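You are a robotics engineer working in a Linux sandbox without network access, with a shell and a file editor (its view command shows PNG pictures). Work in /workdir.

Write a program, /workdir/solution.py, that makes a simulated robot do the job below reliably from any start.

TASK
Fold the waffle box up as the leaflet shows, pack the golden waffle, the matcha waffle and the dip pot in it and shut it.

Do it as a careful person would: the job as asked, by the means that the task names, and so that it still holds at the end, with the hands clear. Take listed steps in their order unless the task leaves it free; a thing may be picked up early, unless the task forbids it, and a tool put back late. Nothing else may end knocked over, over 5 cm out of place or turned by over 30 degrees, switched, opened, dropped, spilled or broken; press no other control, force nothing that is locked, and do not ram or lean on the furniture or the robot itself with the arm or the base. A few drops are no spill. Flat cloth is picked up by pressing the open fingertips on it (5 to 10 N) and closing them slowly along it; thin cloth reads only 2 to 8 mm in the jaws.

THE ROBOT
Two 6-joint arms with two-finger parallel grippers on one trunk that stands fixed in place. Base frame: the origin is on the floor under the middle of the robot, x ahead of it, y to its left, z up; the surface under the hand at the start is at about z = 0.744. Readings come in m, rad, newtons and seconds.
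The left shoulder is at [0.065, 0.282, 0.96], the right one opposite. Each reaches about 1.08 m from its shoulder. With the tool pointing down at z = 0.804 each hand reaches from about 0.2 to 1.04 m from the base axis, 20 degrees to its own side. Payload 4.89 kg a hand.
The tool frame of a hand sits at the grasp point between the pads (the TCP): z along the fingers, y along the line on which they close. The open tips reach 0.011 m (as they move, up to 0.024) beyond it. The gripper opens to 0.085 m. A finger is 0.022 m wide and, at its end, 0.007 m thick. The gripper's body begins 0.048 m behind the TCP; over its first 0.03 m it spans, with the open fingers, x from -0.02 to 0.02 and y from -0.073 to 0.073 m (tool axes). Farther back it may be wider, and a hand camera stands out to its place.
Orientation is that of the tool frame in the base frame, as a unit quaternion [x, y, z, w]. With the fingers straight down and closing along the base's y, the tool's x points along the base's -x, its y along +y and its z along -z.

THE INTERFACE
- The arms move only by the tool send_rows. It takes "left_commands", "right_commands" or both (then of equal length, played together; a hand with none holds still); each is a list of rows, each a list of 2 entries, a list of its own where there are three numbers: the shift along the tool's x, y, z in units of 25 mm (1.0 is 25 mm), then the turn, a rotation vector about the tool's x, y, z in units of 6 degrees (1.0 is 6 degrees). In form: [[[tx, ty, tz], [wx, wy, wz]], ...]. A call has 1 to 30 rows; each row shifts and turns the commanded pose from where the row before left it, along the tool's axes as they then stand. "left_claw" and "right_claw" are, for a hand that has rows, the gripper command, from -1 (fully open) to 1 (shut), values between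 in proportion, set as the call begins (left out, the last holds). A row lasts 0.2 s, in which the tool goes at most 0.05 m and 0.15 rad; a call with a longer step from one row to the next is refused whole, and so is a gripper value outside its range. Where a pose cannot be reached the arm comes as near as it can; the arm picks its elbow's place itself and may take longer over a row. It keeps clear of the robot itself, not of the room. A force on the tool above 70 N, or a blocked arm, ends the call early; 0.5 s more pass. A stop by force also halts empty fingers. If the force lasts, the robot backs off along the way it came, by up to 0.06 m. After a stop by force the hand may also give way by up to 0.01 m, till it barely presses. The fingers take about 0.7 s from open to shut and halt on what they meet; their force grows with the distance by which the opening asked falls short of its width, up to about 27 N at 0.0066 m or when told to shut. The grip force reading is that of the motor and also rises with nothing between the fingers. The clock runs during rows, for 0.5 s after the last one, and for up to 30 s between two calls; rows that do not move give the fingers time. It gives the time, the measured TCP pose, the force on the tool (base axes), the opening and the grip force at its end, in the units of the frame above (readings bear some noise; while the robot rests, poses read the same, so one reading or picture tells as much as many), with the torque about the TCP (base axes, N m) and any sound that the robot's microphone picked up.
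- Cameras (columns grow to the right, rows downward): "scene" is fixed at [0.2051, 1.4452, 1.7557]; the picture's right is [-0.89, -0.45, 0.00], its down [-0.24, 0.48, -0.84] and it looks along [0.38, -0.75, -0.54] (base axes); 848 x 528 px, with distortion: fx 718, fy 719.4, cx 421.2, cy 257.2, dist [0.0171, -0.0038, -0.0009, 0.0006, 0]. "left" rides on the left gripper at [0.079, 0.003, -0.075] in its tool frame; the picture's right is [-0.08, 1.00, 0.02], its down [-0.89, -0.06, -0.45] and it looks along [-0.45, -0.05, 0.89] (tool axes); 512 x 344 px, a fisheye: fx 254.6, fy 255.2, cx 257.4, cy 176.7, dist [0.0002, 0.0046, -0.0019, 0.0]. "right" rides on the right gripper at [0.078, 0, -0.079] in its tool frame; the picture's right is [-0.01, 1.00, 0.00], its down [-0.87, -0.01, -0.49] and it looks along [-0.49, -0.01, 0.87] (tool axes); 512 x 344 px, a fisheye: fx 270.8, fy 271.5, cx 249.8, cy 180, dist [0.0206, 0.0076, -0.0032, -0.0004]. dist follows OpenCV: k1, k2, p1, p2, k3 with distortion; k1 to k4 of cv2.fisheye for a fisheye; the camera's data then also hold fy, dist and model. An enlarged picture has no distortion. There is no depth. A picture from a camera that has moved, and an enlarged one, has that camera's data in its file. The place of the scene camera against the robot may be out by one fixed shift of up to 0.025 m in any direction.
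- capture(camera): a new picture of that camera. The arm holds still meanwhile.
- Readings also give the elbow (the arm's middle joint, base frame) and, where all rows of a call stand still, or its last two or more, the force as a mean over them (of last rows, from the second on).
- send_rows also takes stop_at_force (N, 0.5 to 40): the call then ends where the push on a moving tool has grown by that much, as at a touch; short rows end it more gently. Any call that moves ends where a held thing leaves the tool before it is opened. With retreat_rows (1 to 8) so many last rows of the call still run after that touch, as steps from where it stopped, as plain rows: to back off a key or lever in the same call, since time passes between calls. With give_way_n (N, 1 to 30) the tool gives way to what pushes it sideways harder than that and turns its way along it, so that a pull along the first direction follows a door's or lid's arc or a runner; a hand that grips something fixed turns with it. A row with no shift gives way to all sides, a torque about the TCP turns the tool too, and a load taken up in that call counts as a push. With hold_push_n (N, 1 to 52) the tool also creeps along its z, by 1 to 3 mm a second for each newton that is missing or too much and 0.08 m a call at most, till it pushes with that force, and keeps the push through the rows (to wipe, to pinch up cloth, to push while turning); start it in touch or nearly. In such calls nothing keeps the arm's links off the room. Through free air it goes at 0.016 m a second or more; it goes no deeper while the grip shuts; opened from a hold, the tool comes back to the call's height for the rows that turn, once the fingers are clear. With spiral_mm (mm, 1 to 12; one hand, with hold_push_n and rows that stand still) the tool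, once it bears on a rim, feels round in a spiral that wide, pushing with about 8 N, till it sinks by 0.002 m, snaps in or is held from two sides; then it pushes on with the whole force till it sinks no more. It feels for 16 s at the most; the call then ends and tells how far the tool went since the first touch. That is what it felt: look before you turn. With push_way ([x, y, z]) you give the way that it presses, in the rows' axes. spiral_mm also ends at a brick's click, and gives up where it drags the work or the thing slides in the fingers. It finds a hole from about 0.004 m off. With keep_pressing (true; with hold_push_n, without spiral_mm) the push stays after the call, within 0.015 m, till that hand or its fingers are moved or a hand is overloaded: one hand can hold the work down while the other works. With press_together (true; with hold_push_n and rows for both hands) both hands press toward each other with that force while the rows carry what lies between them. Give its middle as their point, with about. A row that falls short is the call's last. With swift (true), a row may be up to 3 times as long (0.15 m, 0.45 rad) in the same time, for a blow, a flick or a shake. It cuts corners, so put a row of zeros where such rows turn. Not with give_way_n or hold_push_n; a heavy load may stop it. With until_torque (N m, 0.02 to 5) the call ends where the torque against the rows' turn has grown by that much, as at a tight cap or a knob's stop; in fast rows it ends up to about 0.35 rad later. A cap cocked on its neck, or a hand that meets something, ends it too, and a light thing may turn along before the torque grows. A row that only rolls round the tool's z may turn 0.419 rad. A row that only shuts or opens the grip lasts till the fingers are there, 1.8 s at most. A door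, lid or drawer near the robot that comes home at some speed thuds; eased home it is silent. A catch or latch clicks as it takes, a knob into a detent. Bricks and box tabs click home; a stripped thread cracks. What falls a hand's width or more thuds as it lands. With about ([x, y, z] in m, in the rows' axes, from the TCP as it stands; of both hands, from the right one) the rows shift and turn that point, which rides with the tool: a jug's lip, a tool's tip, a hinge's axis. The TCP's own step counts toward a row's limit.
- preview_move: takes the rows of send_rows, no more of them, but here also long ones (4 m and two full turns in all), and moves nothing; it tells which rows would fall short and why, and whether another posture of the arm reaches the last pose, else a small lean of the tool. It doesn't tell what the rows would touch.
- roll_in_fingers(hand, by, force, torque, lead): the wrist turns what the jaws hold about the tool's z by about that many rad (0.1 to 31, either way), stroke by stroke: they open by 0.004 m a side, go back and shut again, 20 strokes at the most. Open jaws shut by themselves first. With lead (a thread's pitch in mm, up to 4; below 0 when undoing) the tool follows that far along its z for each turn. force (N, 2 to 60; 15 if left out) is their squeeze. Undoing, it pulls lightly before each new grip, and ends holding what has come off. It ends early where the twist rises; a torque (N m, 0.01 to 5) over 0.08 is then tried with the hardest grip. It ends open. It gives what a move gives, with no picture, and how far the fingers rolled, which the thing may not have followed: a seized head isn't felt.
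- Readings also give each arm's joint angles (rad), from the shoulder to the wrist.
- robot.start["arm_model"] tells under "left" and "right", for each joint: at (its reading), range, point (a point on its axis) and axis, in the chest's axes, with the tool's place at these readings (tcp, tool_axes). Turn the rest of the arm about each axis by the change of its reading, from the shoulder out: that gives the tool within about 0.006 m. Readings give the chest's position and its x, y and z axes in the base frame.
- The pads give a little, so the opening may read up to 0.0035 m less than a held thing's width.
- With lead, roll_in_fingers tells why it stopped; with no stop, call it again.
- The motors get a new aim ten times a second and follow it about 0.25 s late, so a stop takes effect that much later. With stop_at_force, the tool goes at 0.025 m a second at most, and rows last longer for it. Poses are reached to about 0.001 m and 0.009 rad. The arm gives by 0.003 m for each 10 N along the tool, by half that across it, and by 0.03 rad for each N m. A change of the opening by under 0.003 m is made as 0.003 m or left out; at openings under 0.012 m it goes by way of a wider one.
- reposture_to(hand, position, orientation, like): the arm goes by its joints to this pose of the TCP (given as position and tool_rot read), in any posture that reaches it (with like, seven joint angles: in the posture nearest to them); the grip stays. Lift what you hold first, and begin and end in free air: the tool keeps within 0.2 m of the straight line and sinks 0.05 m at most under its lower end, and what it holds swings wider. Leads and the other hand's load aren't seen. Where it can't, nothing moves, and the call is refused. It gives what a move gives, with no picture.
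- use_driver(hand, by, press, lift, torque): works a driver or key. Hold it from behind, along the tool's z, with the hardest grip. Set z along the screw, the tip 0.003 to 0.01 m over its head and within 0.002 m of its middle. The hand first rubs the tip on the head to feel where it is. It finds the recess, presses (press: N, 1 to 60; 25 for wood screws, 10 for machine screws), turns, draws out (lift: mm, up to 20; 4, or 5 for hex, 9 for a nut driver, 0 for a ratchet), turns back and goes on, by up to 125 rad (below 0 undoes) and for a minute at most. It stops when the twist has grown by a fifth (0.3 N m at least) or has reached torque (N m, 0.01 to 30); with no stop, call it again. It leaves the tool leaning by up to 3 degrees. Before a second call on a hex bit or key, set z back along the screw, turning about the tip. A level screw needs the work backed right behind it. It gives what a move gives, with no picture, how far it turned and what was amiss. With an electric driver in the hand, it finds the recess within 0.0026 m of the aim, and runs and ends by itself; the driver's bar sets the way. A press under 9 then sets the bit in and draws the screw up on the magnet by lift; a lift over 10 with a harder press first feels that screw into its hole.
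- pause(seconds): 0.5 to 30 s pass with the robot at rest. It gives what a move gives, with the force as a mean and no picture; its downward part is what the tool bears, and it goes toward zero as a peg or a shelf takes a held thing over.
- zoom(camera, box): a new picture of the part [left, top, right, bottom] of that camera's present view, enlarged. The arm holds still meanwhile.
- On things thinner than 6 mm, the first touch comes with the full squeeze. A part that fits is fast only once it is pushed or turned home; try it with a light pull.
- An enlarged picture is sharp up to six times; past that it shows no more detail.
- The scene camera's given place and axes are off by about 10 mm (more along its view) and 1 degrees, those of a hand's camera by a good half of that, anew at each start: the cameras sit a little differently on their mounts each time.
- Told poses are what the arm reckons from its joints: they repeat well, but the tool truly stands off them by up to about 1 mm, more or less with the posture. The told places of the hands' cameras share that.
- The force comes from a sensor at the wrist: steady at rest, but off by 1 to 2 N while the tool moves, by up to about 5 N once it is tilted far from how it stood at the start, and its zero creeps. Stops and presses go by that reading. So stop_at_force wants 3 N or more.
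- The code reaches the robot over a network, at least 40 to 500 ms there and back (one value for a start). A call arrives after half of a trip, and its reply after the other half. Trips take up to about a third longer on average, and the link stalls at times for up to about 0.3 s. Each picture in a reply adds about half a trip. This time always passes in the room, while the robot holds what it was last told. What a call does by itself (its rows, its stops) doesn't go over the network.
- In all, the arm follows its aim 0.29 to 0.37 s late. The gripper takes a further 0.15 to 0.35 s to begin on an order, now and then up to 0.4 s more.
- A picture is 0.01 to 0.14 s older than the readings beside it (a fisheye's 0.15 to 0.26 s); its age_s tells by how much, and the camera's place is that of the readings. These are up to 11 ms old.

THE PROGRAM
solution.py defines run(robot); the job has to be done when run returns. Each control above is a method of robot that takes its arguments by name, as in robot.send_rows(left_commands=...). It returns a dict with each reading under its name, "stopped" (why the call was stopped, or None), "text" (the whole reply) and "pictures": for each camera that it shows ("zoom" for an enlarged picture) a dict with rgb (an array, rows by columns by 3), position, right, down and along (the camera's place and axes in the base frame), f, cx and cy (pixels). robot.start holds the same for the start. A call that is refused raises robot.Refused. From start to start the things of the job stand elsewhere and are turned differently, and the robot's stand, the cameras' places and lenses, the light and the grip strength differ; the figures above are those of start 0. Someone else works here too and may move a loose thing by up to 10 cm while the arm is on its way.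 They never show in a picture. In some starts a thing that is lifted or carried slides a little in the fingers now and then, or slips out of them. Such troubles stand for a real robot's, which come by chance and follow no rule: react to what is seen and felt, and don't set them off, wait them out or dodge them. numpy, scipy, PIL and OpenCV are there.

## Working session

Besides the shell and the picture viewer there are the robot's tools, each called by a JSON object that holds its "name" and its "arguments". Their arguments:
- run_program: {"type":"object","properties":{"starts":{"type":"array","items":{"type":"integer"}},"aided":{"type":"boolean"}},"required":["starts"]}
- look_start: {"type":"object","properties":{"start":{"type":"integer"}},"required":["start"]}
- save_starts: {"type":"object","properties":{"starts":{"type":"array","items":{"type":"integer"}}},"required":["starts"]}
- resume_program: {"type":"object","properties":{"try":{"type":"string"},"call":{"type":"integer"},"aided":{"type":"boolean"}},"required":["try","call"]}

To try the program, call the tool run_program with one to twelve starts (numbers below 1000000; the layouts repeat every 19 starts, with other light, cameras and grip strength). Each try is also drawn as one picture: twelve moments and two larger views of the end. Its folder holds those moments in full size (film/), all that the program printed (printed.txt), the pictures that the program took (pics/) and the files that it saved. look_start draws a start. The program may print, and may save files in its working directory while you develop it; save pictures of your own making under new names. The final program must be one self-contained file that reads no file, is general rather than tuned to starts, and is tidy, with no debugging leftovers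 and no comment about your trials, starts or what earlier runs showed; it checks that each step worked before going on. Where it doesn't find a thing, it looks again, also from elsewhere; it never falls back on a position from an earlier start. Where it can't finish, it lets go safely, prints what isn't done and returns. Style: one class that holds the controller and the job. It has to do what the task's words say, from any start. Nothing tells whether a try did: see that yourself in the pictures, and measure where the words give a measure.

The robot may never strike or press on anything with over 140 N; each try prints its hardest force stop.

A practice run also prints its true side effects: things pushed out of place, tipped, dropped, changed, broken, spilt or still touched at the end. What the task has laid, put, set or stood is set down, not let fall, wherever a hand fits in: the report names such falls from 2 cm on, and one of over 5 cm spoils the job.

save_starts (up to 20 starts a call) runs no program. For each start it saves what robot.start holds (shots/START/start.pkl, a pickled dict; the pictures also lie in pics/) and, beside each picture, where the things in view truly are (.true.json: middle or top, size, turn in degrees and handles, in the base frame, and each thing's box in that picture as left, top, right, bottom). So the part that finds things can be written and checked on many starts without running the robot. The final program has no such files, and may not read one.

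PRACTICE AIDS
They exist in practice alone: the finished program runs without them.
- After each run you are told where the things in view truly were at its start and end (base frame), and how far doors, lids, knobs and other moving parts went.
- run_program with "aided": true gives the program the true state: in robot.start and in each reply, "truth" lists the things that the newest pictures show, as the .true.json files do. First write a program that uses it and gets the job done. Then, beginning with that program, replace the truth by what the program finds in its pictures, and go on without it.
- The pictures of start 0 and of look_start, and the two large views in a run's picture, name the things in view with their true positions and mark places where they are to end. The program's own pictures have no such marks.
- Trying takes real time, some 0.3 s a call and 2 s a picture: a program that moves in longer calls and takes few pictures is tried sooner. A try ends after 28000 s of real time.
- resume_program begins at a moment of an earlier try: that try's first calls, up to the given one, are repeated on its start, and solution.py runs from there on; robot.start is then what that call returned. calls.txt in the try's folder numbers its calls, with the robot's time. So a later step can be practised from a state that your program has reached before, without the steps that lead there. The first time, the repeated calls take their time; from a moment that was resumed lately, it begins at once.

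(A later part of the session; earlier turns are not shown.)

View /workdir/tmp/sheet.png

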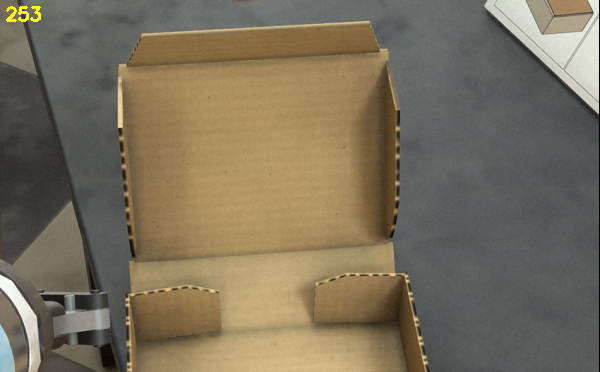

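```bash
cd /workdir && cat dev/base.py && cat dev/e1.py && cat dev/e2.py && cat dev/r.py && cat last.sh sheet.py dry.py
```

```text
import numpy as np, cv2, time
from scipy.spatial.transform import Rotation as Rot
np.set_printoptions(suppress=True, linewidth=200, precision=1)
HANDS=('left','right')
def turn(axis,deg):
    a=np.eye(3)['xyz'.index(axis)] if isinstance(axis,str) else np.asarray(axis,float)/np.linalg.norm(axis)
    return Rot.from_rotvec(a*np.radians(deg)).as_matrix()
DOWN=np.diag([-1.,1,-1])
def tiplen(w): return np.sqrt(57.5**2-(w/2-5.7)**2)-33
def V(*a): return np.array(a,float)
def project(p,X):
    d=np.asarray(X,float)-p['position']*1e3; x=d@p['right']; y=d@p['down']; z=d@p['along']
    m=p.get('model'); k=p.get('dist')
    if m=='fisheye':
        r=np.hypot(x,y)+1e-12; t=np.arctan2(r,z); t2=t*t
        s=t*(1+t2*(k[0]+t2*(k[1]+t2*(k[2]+t2*k[3]))))/r
        u,v=x*s,y*s
    else:
        u,v=x/z,y/z
    return np.stack([p['f']*u+p['cx'],p.get('fy',p['f'])*v+p['cy']],-1)
def arm(h,p,R,w=40):
    """reach margin, q6, spheres"""
    m=-1. if h=='left' else 1.; M=V(1,m,1)
    p=p*M; x,y,z=(R*M[:,None]).T
    B=V(60,-420,960); P6=p-242*z; v=P6-B; rho=np.hypot(v[0],v[1])
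    q1=np.arctan2(v[1],v[0])-np.arcsin(134/rho); d=V(np.cos(q1),np.sin(q1),0); n=V(-d[1],d[0],0)
    a=np.cross(z,n); a/=np.linalg.norm(a)
    W2=P6-100*a; W1=W2-127*n; r=(W1-B)@d; hgt=W1[2]-960; D=np.hypot(r,hgt)
    el=np.arctan2(hgt,r)+np.arccos(np.clip((425**2+D*D-392**2)/(2*425*D),-1,1))
    E=B+425*(np.cos(el)*d+V(0,0,np.sin(el)))+7*n
    q6=np.degrees(np.arctan2(np.cross(-a,x)@z,-a@x))
    S=[]
    def cap(A,C,rad,k): S.extend(np.r_[A+(C-A)*t,rad] for t in np.linspace(0,1,k))
    cap(E,W1,42,14); cap(W1-20*n,W2,42,7); cap(W2-10*a,P6+10*a,42,6); cap(P6-20*z,p-130*z,41,7); cap(B+138*n,E+131*n,58,9)
    T=lambda a,b,c:p+a*x+b*y+c*z
    cap(T(0,-17,-80),T(0,17,-80),29,2); cap(T(-40,0,-112),T(-40,0,-95),21,2); cap(T(82,0,-99),T(82,0,-99),20,1); cap(T(55,0,-112),T(55,0,-112),12,1); cap(T(0,0,-112),T(0,0,-112),39,1)
    t=tiplen(w)
    for g in (-1,1):
        cap(T(0,g*(w/2+4),t-8),T(0,g*(w/2+6),t-36),12,3); cap(T(0,g*(w/2+20),t-51),T(0,g*(53+w*.08),t-90),17,3)
    S=np.array(S); S[:,1]*=m
    return 816.8-D,q6,S
def gap(A,B): return (np.linalg.norm(A[:,None,:3]-B[None,:,:3],axis=2)-A[:,None,3]-B[None,:,3]).min()
class Base:
    def __init__(s,robot):
        s.robot=robot; s.r=robot.start; s.cmd={h:s.meas(h) for h in HANDS}
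        s.o=np.zeros(3); s.A=np.eye(3); s.scene=None
    def meas(s,h):
        return np.array(s.r[h+'_position'])*1e3, Rot.from_quat(s.r[h+'_tool_rot']).as_matrix()
    def frame(s,x,y,z,yaw):
        s.o=V(x,y,z); s.A=turn('z',yaw)
    def truthframe(s):
        b=[t for t in s.r['truth'] if t['name']=='waffle box'][0]
        s.frame(b['centre'][0]*1e3,b['centre'][1]*1e3,(b['centre'][2]*1e3-1.5+b['foot_top_z'][0]*1e3)/2,b['yaw'])
    def W(s,p,R,off=(0,0,24.2)):
        Rw=s.A@R
        return s.o+s.A@np.asarray(p,float)-Rw@np.asarray(off,float), Rw
    def loc(s,h,off=(0,0,24.2),pose=None):
        p,R=pose or s.meas(h); return (p+R@np.asarray(off,float)-s.o)@s.A
    def go(s,paths,step=40,rstep=8,grip={},resync=(),wait=0,**kw):
        """paths: hand -> list of world poses"""
        for h in resync: s.cmd[h]=s.meas(h)
        n=max(len(v) for v in paths.values()); seq={h:[s.cmd[h]] for h in paths}
        for i in range(n):
            tg={h:v[min(i,len(v)-1)] for h,v in paths.items()}
            d={h:(tg[h][0]-seq[h][-1][0],Rot.from_matrix(seq[h][-1][1].T@tg[h][1]).as_rotvec()) for h in paths}
            m=int(np.ceil(max(max(np.linalg.norm(a)/step,np.degrees(np.linalg.norm(b))/rstep,1e-6) for a,b in d.values())))
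            for h in paths:
                p,R=seq[h][-1]
                seq[h]+=[(p+d[h][0]*k/m,R@Rot.from_rotvec(d[h][1]*k/m).as_matrix()) for k in range(1,m+1)]
        for h in paths: seq[h]+=[seq[h][-1]]*wait
        N=len(next(iter(seq.values())))-1
        ms=[]
        for k in range(N+1):
            A={h:arm(h,*(seq[h][k] if h in seq else s.meas(h)),grip.get(h,s.r[h+'_gripper_width']*1e3)) for h in HANDS}
            ms.append((min(A[h][0] for h in seq),gap(A['left'][2],A['right'][2]),175-max(abs(A[h][1]) for h in seq)))
        ms=np.min(ms,0)
        if ms.min()<10: print('   !! reach,gap,q6 margins',ms)
        for a in range(0,N,30):
            args=dict(kw)
            for h,q in seq.items():
                q=q[a:a+31]
                args[h+'_commands']=[[((p1-p0)@R0/25).tolist(),(np.degrees(Rot.from_matrix(R0.T@R1).as_rotvec())/6).tolist()] for (p0,R0),(p1,R1) in zip(q,q[1:])]
                if h in grip and a==0: args[h+'_claw']=float(np.clip(1-grip[h]/42.5,-1,1))
                s.cmd[h]=q[-1]
            s.r=s.robot.send_rows(**args)
            ex=[l for l in s.r['text'].split('\n') if not l.startswith(('left_','right_','chest','time_s','stops so')) and 'joints allow' not in l]
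            if ex: print('   >>',[e[:150] for e in ex])
            if 'short by' in s.r['text'] or 'limit' in str(s.r['stopped']): raise RuntimeError('short')
            if s.r['stopped'] or 'hold_push_n' in kw:
                for h in paths: s.cmd[h]=s.meas(h)
                if s.r['stopped']: break
        return s.r['stopped']
    def angles(s,r=None):
        r=r or s.r; o=[]
        for t in r.get('truth',[]):
            if 'now' in t and abs(t['now'])>0.5: o.append(''.join(w[0] for w in t['name'].split()[2:]).upper()+'=%g'%t['now'])
            if t['name']=='waffle box': o.append('box%s y%g t%g'%((np.array(t['centre'])*1e3-s.o)@s.A,t['yaw'],t['tilt']))
        return ' '.join(o)
    def log(s,tag,h,off=(0,0,24.2)):
        e=np.degrees(Rot.from_matrix(s.meas(h)[1]@s.cmd[h][1].T).as_rotvec())@s.A
        print(f"{s.r['time_s']:.0f} {tag} {h[0]} at",s.loc(h,off),'err',s.loc(h,off)-s.loc(h,off,s.cmd[h]),'F',np.array(s.r[h+'_ft_force'])@s.A,'w%.1f'%(s.r[h+'_gripper_width']*1e3),s.angles())
    def shot(s,c=(0,0,30),size=170):
        if s.scene is None:
            s.scene=s.robot.start.get('pictures',{}).get('scene') or s.robot.capture(camera='scene')['pictures']['scene']
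        X=s.o+s.A@V(*c); u,v=project(s.scene,X); k=s.scene['f']*size/np.linalg.norm(X-s.scene['position']*1e3)
        r=s.robot.zoom(camera='scene',box=[int(max(0,u-k*1.3)),int(max(0,v-k*.81)),int(min(848,u+k*1.3)),int(min(528,v+k*.81))])
        print('   shot',s.angles(r)); return r
_f=open('log.txt','w')
_print=print
def print(*a): _print(*a,file=_f,flush=True)
class Job(Base):
    def force(s,h): return np.array(s.r[h+'_ft_force'])@s.A
    def nudge(s,h,d,**kw):
        p,R=s.cmd[h]; return s.go({h:[(p+s.A@V(*d),R)]},**kw)
    def press(s,h,p,R,N=40,bias=(0,0)):
        s.go({h:[s.W(V(p[0],p[1],20),R)]})
        q=s.meas(h)[0]-V(60,420 if h=='left' else -420,0); q[2]=0; q=q@s.A/np.linalg.norm(q)
        z=3+11*abs(R[2,0])+7*abs(R[2,1])
        s.go({h:[s.W(V(*p,z),R),s.W(V(*p,z-N/2.2)-q*N/2.2*.18,R)]},step=4,wait=1)
        for i in range(0 if 'dry' in s.r else 2):
            f=s.force(h)-V(*bias,N)
            s.nudge(h,f*V(.3,.3,.45),wait=1)
        s.log('press',h)
    def fold(s,h,hinge,u,L,top,R0,hold=0,pre=4.5,tilt=6,w=45,r1=42):
        u=V(*u,0); H=V(*hinge,1.5)
        R=turn(np.cross(V(0,0,1),u),tilt)@R0
        off=(0,np.sign(u@R[:,1])*w/2,tiplen(w))
        H=H+s.engage(h,V(*hinge,0)+u*L,u,R,w,4)
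        def arc(a,r):
            t=np.radians(a); return s.W(H+u*(r*np.cos(t)+1.5*np.sin(t))+V(0,0,r*np.sin(t)-(1 if a<90 else 1.5)*np.cos(t)),R,off)
        s.go({h:[arc(a,L-pre) for a in np.linspace(0,20,5)]},wait=2); s.log('a20',h,off)
        s.go({h:[arc(a,np.interp(a,[80,105],[L-pre,r1])) for a in np.linspace(30,top,13)]},wait=2)
        s.log('top',h,off); s.off=off; s.H=H
        if hold: s.r=s.robot.pause(seconds=hold); s.log('held',h,off)
        return arc
    def release(s,h,up=90):
        p,R=s.meas(h); R=s.cmd[h][1]
        s.go({h:[(p+V(0,0,3),R)]},step=8)
        s.nudge(h,(0,0,up),wait=1)
        if np.linalg.norm(s.meas(h)[0]-s.cmd[h][0])>2.5: s.cmd[h]=s.meas(h)
    def corner(s,R,n): return V(-11*np.sign(n@R[:,0]),-7*np.sign(n@R[:,1]),24.2)
    def on(s,p,n,R): return s.W(p+n*(11*abs(n@R[:,0])+7*abs(n@R[:,1])),R)
    def depth(s,h,n):
        R=s.A.T@s.meas(h)[1]; return s.loc(h)-R[:,0]*11*np.clip(n@R[:,0]*20,-1,1)-R[:,1]*7*np.clip(n@R[:,1]*20,-1,1)
    def crease(s,h,H,u,R,a0,top,hold=12,r=42):
        Z=V(0,0,1)
        def at(a):
            t=np.radians(a); n=u*np.sin(t)-Z*np.cos(t); return s.on(H+r*(u*np.cos(t)+Z*np.sin(t))+1.5*n,n,R)
        def ang():
            t=np.radians(top); q=s.depth(h,u*np.sin(t)-Z*np.cos(t))-H; return np.degrees(np.arctan2(q[2],q@u)+1.5/r)
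        s.go({h:[at(a) for a in np.linspace(a0,top,9)]},wait=2); aim=top
        for i in range(7):
            a=ang(); s.log('est %.1f'%a,h)
            if a>top-1.5: break
            aim+=min(top-a,5); s.go({h:[at(aim)]},wait=1)
        for t in (2,3,hold-5):
            s.r=s.robot.pause(seconds=t); a=ang(); s.log('held %.1f'%a,h)
            if a>top+.7: aim-=(a-top); s.go({h:[at(aim)]})
        s.go({h:[at(a) for a in np.linspace(top,70,7)]},wait=1); s.log('rel',h)
    def ear(s,h,sx,sy,R0,top=148,hold=6,r=45):
        def at(a,gap=0,z=None):
            t=np.radians(a); e=V(-sx*np.sin(t),sy*np.cos(t),0); n=V(sx*np.cos(t),sy*np.sin(t),0)
            R=turn(np.cross(V(0,0,1),n),15)@R0
            return s.on(V(sx*91.5,sy*73.3,z or np.interp(a,[0,90],[15,25]))+e*r+n*(1.5+gap),n,R)
        s.go({h:[at(-30,15,85),at(-30,15)]},grip={h:0})
        s.go({h:[at(a) for a in range(-30,46,15)]},wait=1); s.log('ear45',h)
        s.go({h:[at(a) for a in range(60,91,15)]},wait=1); s.log('ear90',h)
        s.go({h:[at(a) for a in np.linspace(100,top,5)]},wait=1); s.log('eartop',h)
        s.robot.pause(seconds=hold)
        s.go({h:[at(a) for a in [130,110,90,70]]+[at(70,0,85)]}); s.log('earrel',h)
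    def engage(s,h,E,u,R,w,push=3.5):
        """pad against the edge point E (z=0) whose outward direction is u; returns felt - nominal"""
        off=(0,np.sign(u@R[:,1])*w/2,tiplen(w)); Z=V(0,0,1)
        s.go({h:[s.W(E+u*6+Z*70,R,off),s.W(E+u*6+Z*8,R,off)]},grip={h:w})
        s.go({h:[s.W(E+u*6-Z*2.5,R,off)]},step=4,wait=2); s.log('table',h,off)
        z=s.loc(h,off)[2]
        if s.force(h)[2]<2: z=.8; s.go({h:[s.W(E+u*6+Z*1,R,off)]})
        s.go({h:[s.W(E+u*4+Z*(z-1),R,off),s.W(E-u*push+Z*(z-1),R,off)]},step=3,wait=2); s.log('edge',h,off)
        return u*((s.loc(h,off)-E)@u)+Z*(min(z,-.6)-.7)
L,R='left','right'
RF=turn('z',-90)@DOWN; RFR=turn('z',90)@DOWN
def part1(s):
    RH=turn('x',40)@RFR
    s.go({R:[s.W((0,-30,90),RH)],L:[s.W((-160,50,90),RF)]},grip={L:40,R:0})
    s.press(R,(0,-30),RH)
    for sx in (-1,1):
        arc=s.fold(L,(sx*91.5,40),(sx,0),52,120,RF)
        s.go({L:[arc(a,44) for a in [105,90,75,60,45]]+[s.W((sx*140,40,70),RF)]})
        s.go({L:[s.cmd[L]]*3+[s.W((sx*140,40,30),RF)]},grip={L:0})
        s.crease(L,s.H,V(sx,0,0),RF,60,150)
        s.go({L:[s.W((sx*110,40,90),RF),s.W((-100,110,90),RF) if sx>0 else s.W((100,50,90),RF)]})
    for sx in (-1,1): s.ear(L,sx,1,RF)
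    s.release(R)
    RH=turn('z',-80)@turn('x',40)@RFR
    s.go({R:[s.W((0,-20,90),RH)]})
    s.press(R,(-10,-20),RH)
    s.ear(L,1,-1,turn('z',-130)@DOWN)
    s.go({L:[s.W((100,110,110),RF)]})
    s.release(R)
    LH=turn('x',-30)@RF
    s.go({R:[s.W((-100,-120,100),RFR)],L:[s.W((0,40,100),LH)]})
    s.press(L,(0,40),LH)
    s.ear(R,-1,-1,RFR)
    s.go({R:[s.W((0,-160,100),DOWN)]},grip={R:40})
    s.shot()
L,R='left','right'
RF=turn('z',-90)@DOWN; RFR=turn('z',90)@DOWN
d=lambda x:V(0,-np.cos(np.radians(x)),np.sin(np.radians(x)))
def chain(a,th,r,b=None):
    b=th/2 if b is None else b
    return V(0,-76.5,1.5)+53.1*d(a)+6.7*d(a+b)+r*d(a+th)+1.5*d(a+th-90)
def front(s,h):
    def A(p,tilt,w=45): return s.W(p,turn('x',tilt)@DOWN,(0,-w/2,tiplen(w)))
    def C(a,th,tilt,r=40): return s.W(chain(a,th,r,th*.45),turn('x',tilt)@RFR,(-11*np.clip((180-tilt-a-th)/12,-1,1),0,24.2))
    off=(0,-22.5,tiplen(45))
    e=s.engage(h,V(0,-187.7,0),V(0,-1,0),turn('x',6)@DOWN,45); print(e)
    s.go({h:[A(V(0,y,z)+e,t) for y,z,t in [(-184,6,14),(-183,12,24),(-181,19,36),(-178,25,48),(-172,29,55),(-160,32,55)]]+[A(chain(a,t,33),55) for a,t in [(25,28),(45,28),(60,30),(72,30)]]},wait=1); s.log('c2',h,off)
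    if 'FW' not in s.angles() and 'dry' not in s.r: return
    s.go({h:[A((0,-130,55),55),A((0,-165,45),55),A((0,-205,45),55)]})
    def C(a,th,tilt,r=40): return s.W(chain(a,th,r,th*.45),turn('x',tilt)@RFR,(-11,0,24.2))
    def D(a,th,tilt,r): return s.W(chain(a,th,r,th*.45),turn('x',tilt)@RFR,(11,0,24.2))
    s.go({h:[s.W((0,-200,50),turn('x',50)@RFR),C(20,15,50)]},grip={h:0},wait=1); s.log('rel',h)
    s.go({h:[C(33,18,50,45),C(50,24,42,45),C(62,32,34,45),C(70,42,26,45)]},wait=1); s.log('b1',h)
    s.go({h:[C(76,57,18,45),C(81,75,10,45)]},wait=1); s.log('b2',h)
    s.go({h:[C(84,92,4,45)]},wait=1); s.log('b3',h)
    s.shot((0,-70,40),110)
    for a,t,r in ((85,105,24),(86,120,25),(86,135,26),(87,150,27),(88,165,28),(88,175,30)):
        s.go({h:[D(a,t,4,r)]},step=5,wait=1); s.log('c%d'%t,h)
        if s.force(h)[2]>35: break
    s.shot((0,-70,40),110)
    s.robot.pause(seconds=8)
    s.go({h:[D(86,130,4,25),C(84,92,4),C(70,75,15),C(50,65,30),C(40,50,40),s.W((0,-170,80),turn('x',45)@RFR)]},wait=1); s.log('back',h)
    s.shot((0,-70,40),110)
def straddle(s,h):
    def A(p,tilt,w): return s.W(p,turn('x',tilt)@DOWN,(0,-w/2,tiplen(w)))
    s.go({h:[A((0,-170,60),50,45),A((0,-150,35),50,45)]},grip={h:45})
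    off=(0,-22.5,tiplen(45))
    s.go({h:[A((0,-105,35),50,45),A((0,-92,40),50,45),A((0,-79,42),50,45)]},step=10,wait=1); s.log('s1',h,off)
    s.go({h:[A((0,-79,42),30,45)]},wait=1); s.log('s2',h,off)
    s.go({h:[A((0,-79,42),15,45)]},wait=1); s.log('s3',h,off)
    s.shot((0,-70,40),110)
    for z,t,w in ((38,10,37),(32,5,28),(25,0,19),(20,0,12)):
        s.go({h:[A((0,-78.5,z),t,w)]},grip={h:w},wait=4); s.log('p%d'%w,h,(0,-w/2,tiplen(w)))
        if s.force(h)[2]>30: return
    s.shot((0,-70,40),110)
    s.go({h:[A((0,-78,20),0,9.7)]},grip={h:0},wait=4); s.log('pinch',h)
    s.go({h:[A((0,-78,20),0,9.7)]},grip={h:s.r[h+'_gripper_width']*1e3+20},wait=4); s.log('open',h)
    s.nudge(h,(0,0,90)); s.log('up',h)
    s.shot((0,-70,40),110)
def run(robot):
    s=Job(robot); s.truthframe(); w=75
    RH=turn('x',45)@RFR
    e=lambda a:V(0,np.cos(np.radians(a)),np.sin(np.radians(a)))
    def D(l,q,r=28): return s.on(V(0,76.2,54.7)+142.9*e(90+l)+r*e(90+l+q)+1.5*e(l+q),e(l+q),RH)
    def S(l,b=12):
        f=np.radians(90-l); t=np.degrees(f+np.arcsin(b*np.cos(f)/w))
        return s.W((0,78.3,56.2-b),turn('x',-t)@DOWN,(0,w/2,tiplen(w)))
    s.go({R:[s.W((0,-120,72),RH),s.W((0,-120,125),RH)],L:[s.W((0,45,92),turn('x',-42)@RF)]})
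    s.go({L:[s.W((0,40,92),turn('x',-42)@DOWN)]})
    s.go({L:[s.cmd[L]]},grip={L:w},wait=5); s.log('open',L)
    s.truthframe()
    s.go({L:[S(55),S(68)]},wait=1); s.log('b',L)
    s.go({R:[D(68,q) for q in (40,55,70,90,108)]},wait=1); s.log('tuck',R); s.log('',L)
    s.go({R:[D(l,108) for l in (72,76)],L:[S(l) for l in (72,76)]},wait=1); s.log('in',R); s.log('in',L)
    s.go({R:[s.W((0,-100,75),RH),s.W((0,-170,170),RH)]},wait=1); s.log('back',R)
    s.go({L:[S(l) for l in (80,85,90)]},wait=1); s.log('dn',L)
    s.go({L:[S(94)]},wait=1); s.log('dn',L)
    s.r=robot.pause(seconds=20); s.log('held',L)
    for d in [(0,3,5),(0,3,5),(0,60,130)]:
        s.nudge(L,d,wait=1); s.log('up',L)
    s.nudge(R,(-150,0,0))
    for i in range(3): s.r=robot.pause(seconds=10); s.log('free',L)
    s.shot((0,0,60),160)
#!/bin/bash
d=$(ls -d runs/* | sort -V | tail -1); echo $d; cat $(find $d -name log.txt) ; ls $d/pics/*.png | xargs -n1 basename | tr '\n' ' '
import sys,glob,cv2,numpy as np,re,os
# usage: sheet.py [run|-] [cols] [width] [from:to]
a=sys.argv[1:]+['-','3','560',':'][len(sys.argv)-1:]
d=sorted(glob.glob('runs/*'),key=lambda x:int(x[5:].split('_')[0]))[-1] if a[0]=='-' else glob.glob('runs/%s*'%a[0])[0]
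fs=[f for f in sorted(glob.glob(d+'/pics/*.png'),key=lambda x:int(os.path.basename(x).split('_')[0])) if '/000_' not in f]
fs=eval('fs[%s]'%a[3]) if ':' in a[3] else [fs[int(i)] for i in a[3].split(',')]
c=int(a[1]);w=int(a[2]);h=w*527//848
ims=[]
for f in fs:
    im=cv2.imread(f);k=min(w/im.shape[1],h/im.shape[0]);im=cv2.resize(im,None,fx=k,fy=k,interpolation=cv2.INTER_AREA)[:h,:w]
    o=np.zeros((h,w,3),np.uint8);o[:im.shape[0],:im.shape[1]]=im
    cv2.putText(o,os.path.basename(f).split('_')[0],(5,20),0,.6,(0,255,255),2);ims.append(o)
while len(ims)%c: ims.append(ims[0]*0)
cv2.imwrite('tmp/sheet.png',np.vstack([np.hstack(ims[i:i+c]) for i in range(0,len(ims),c)]))
import sys,pickle,json,numpy as np,os
from scipy.spatial.transform import Rotation as Rot
class Dry:
    def __init__(s,i):
        s.start=pickle.load(open(f'/workdir/shots/{i}/start.pkl','rb'))
        T={}
        for c in ['scene','left','right']:
            for t in json.load(open(f'/workdir/shots/{i}/pics/000_{c}.true.json'))['things']: T[t['name']]=t
        s.start['truth']=list(T.values()); s.start['dry']=1; s.r=dict(s.start)
    def send_rows(s,**k):
        r=dict(s.r)
        for h in ('left','right'):
            if h+'_commands' in k:
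                p=np.array(r[h+'_position']); R=Rot.from_quat(r[h+'_tool_rot'])
                for t,w in k[h+'_commands']:
                    p=p+R.apply(t)*.025; R=R*Rot.from_rotvec(np.radians(6)*np.array(w))
                r[h+'_position']=p; r[h+'_tool_rot']=R.as_quat(); n=len(k[h+'_commands'])
                if h+'_claw' in k: r[h+'_gripper_width']=(1-k[h+'_claw'])*.0425
        r['time_s']+=n*.2+.8; s.r=r; return r
    def pause(s,seconds): s.r['time_s']+=seconds; return s.r
    def zoom(s,**k): return s.r
    def capture(s,**k): return s.r
os.chdir('/workdir/tmp'); g={}; exec(open('/workdir/solution.py').read(),g); g['run'](Dry(int(sys.argv[1])))
L=open('log.txt').read().split('\n')
for i,l in enumerate(L):
    if '!!' in l: print(l,' before:',next((x[:30] for x in L[i:] if '!!' not in x),''))
print(L[-2][:40])
```

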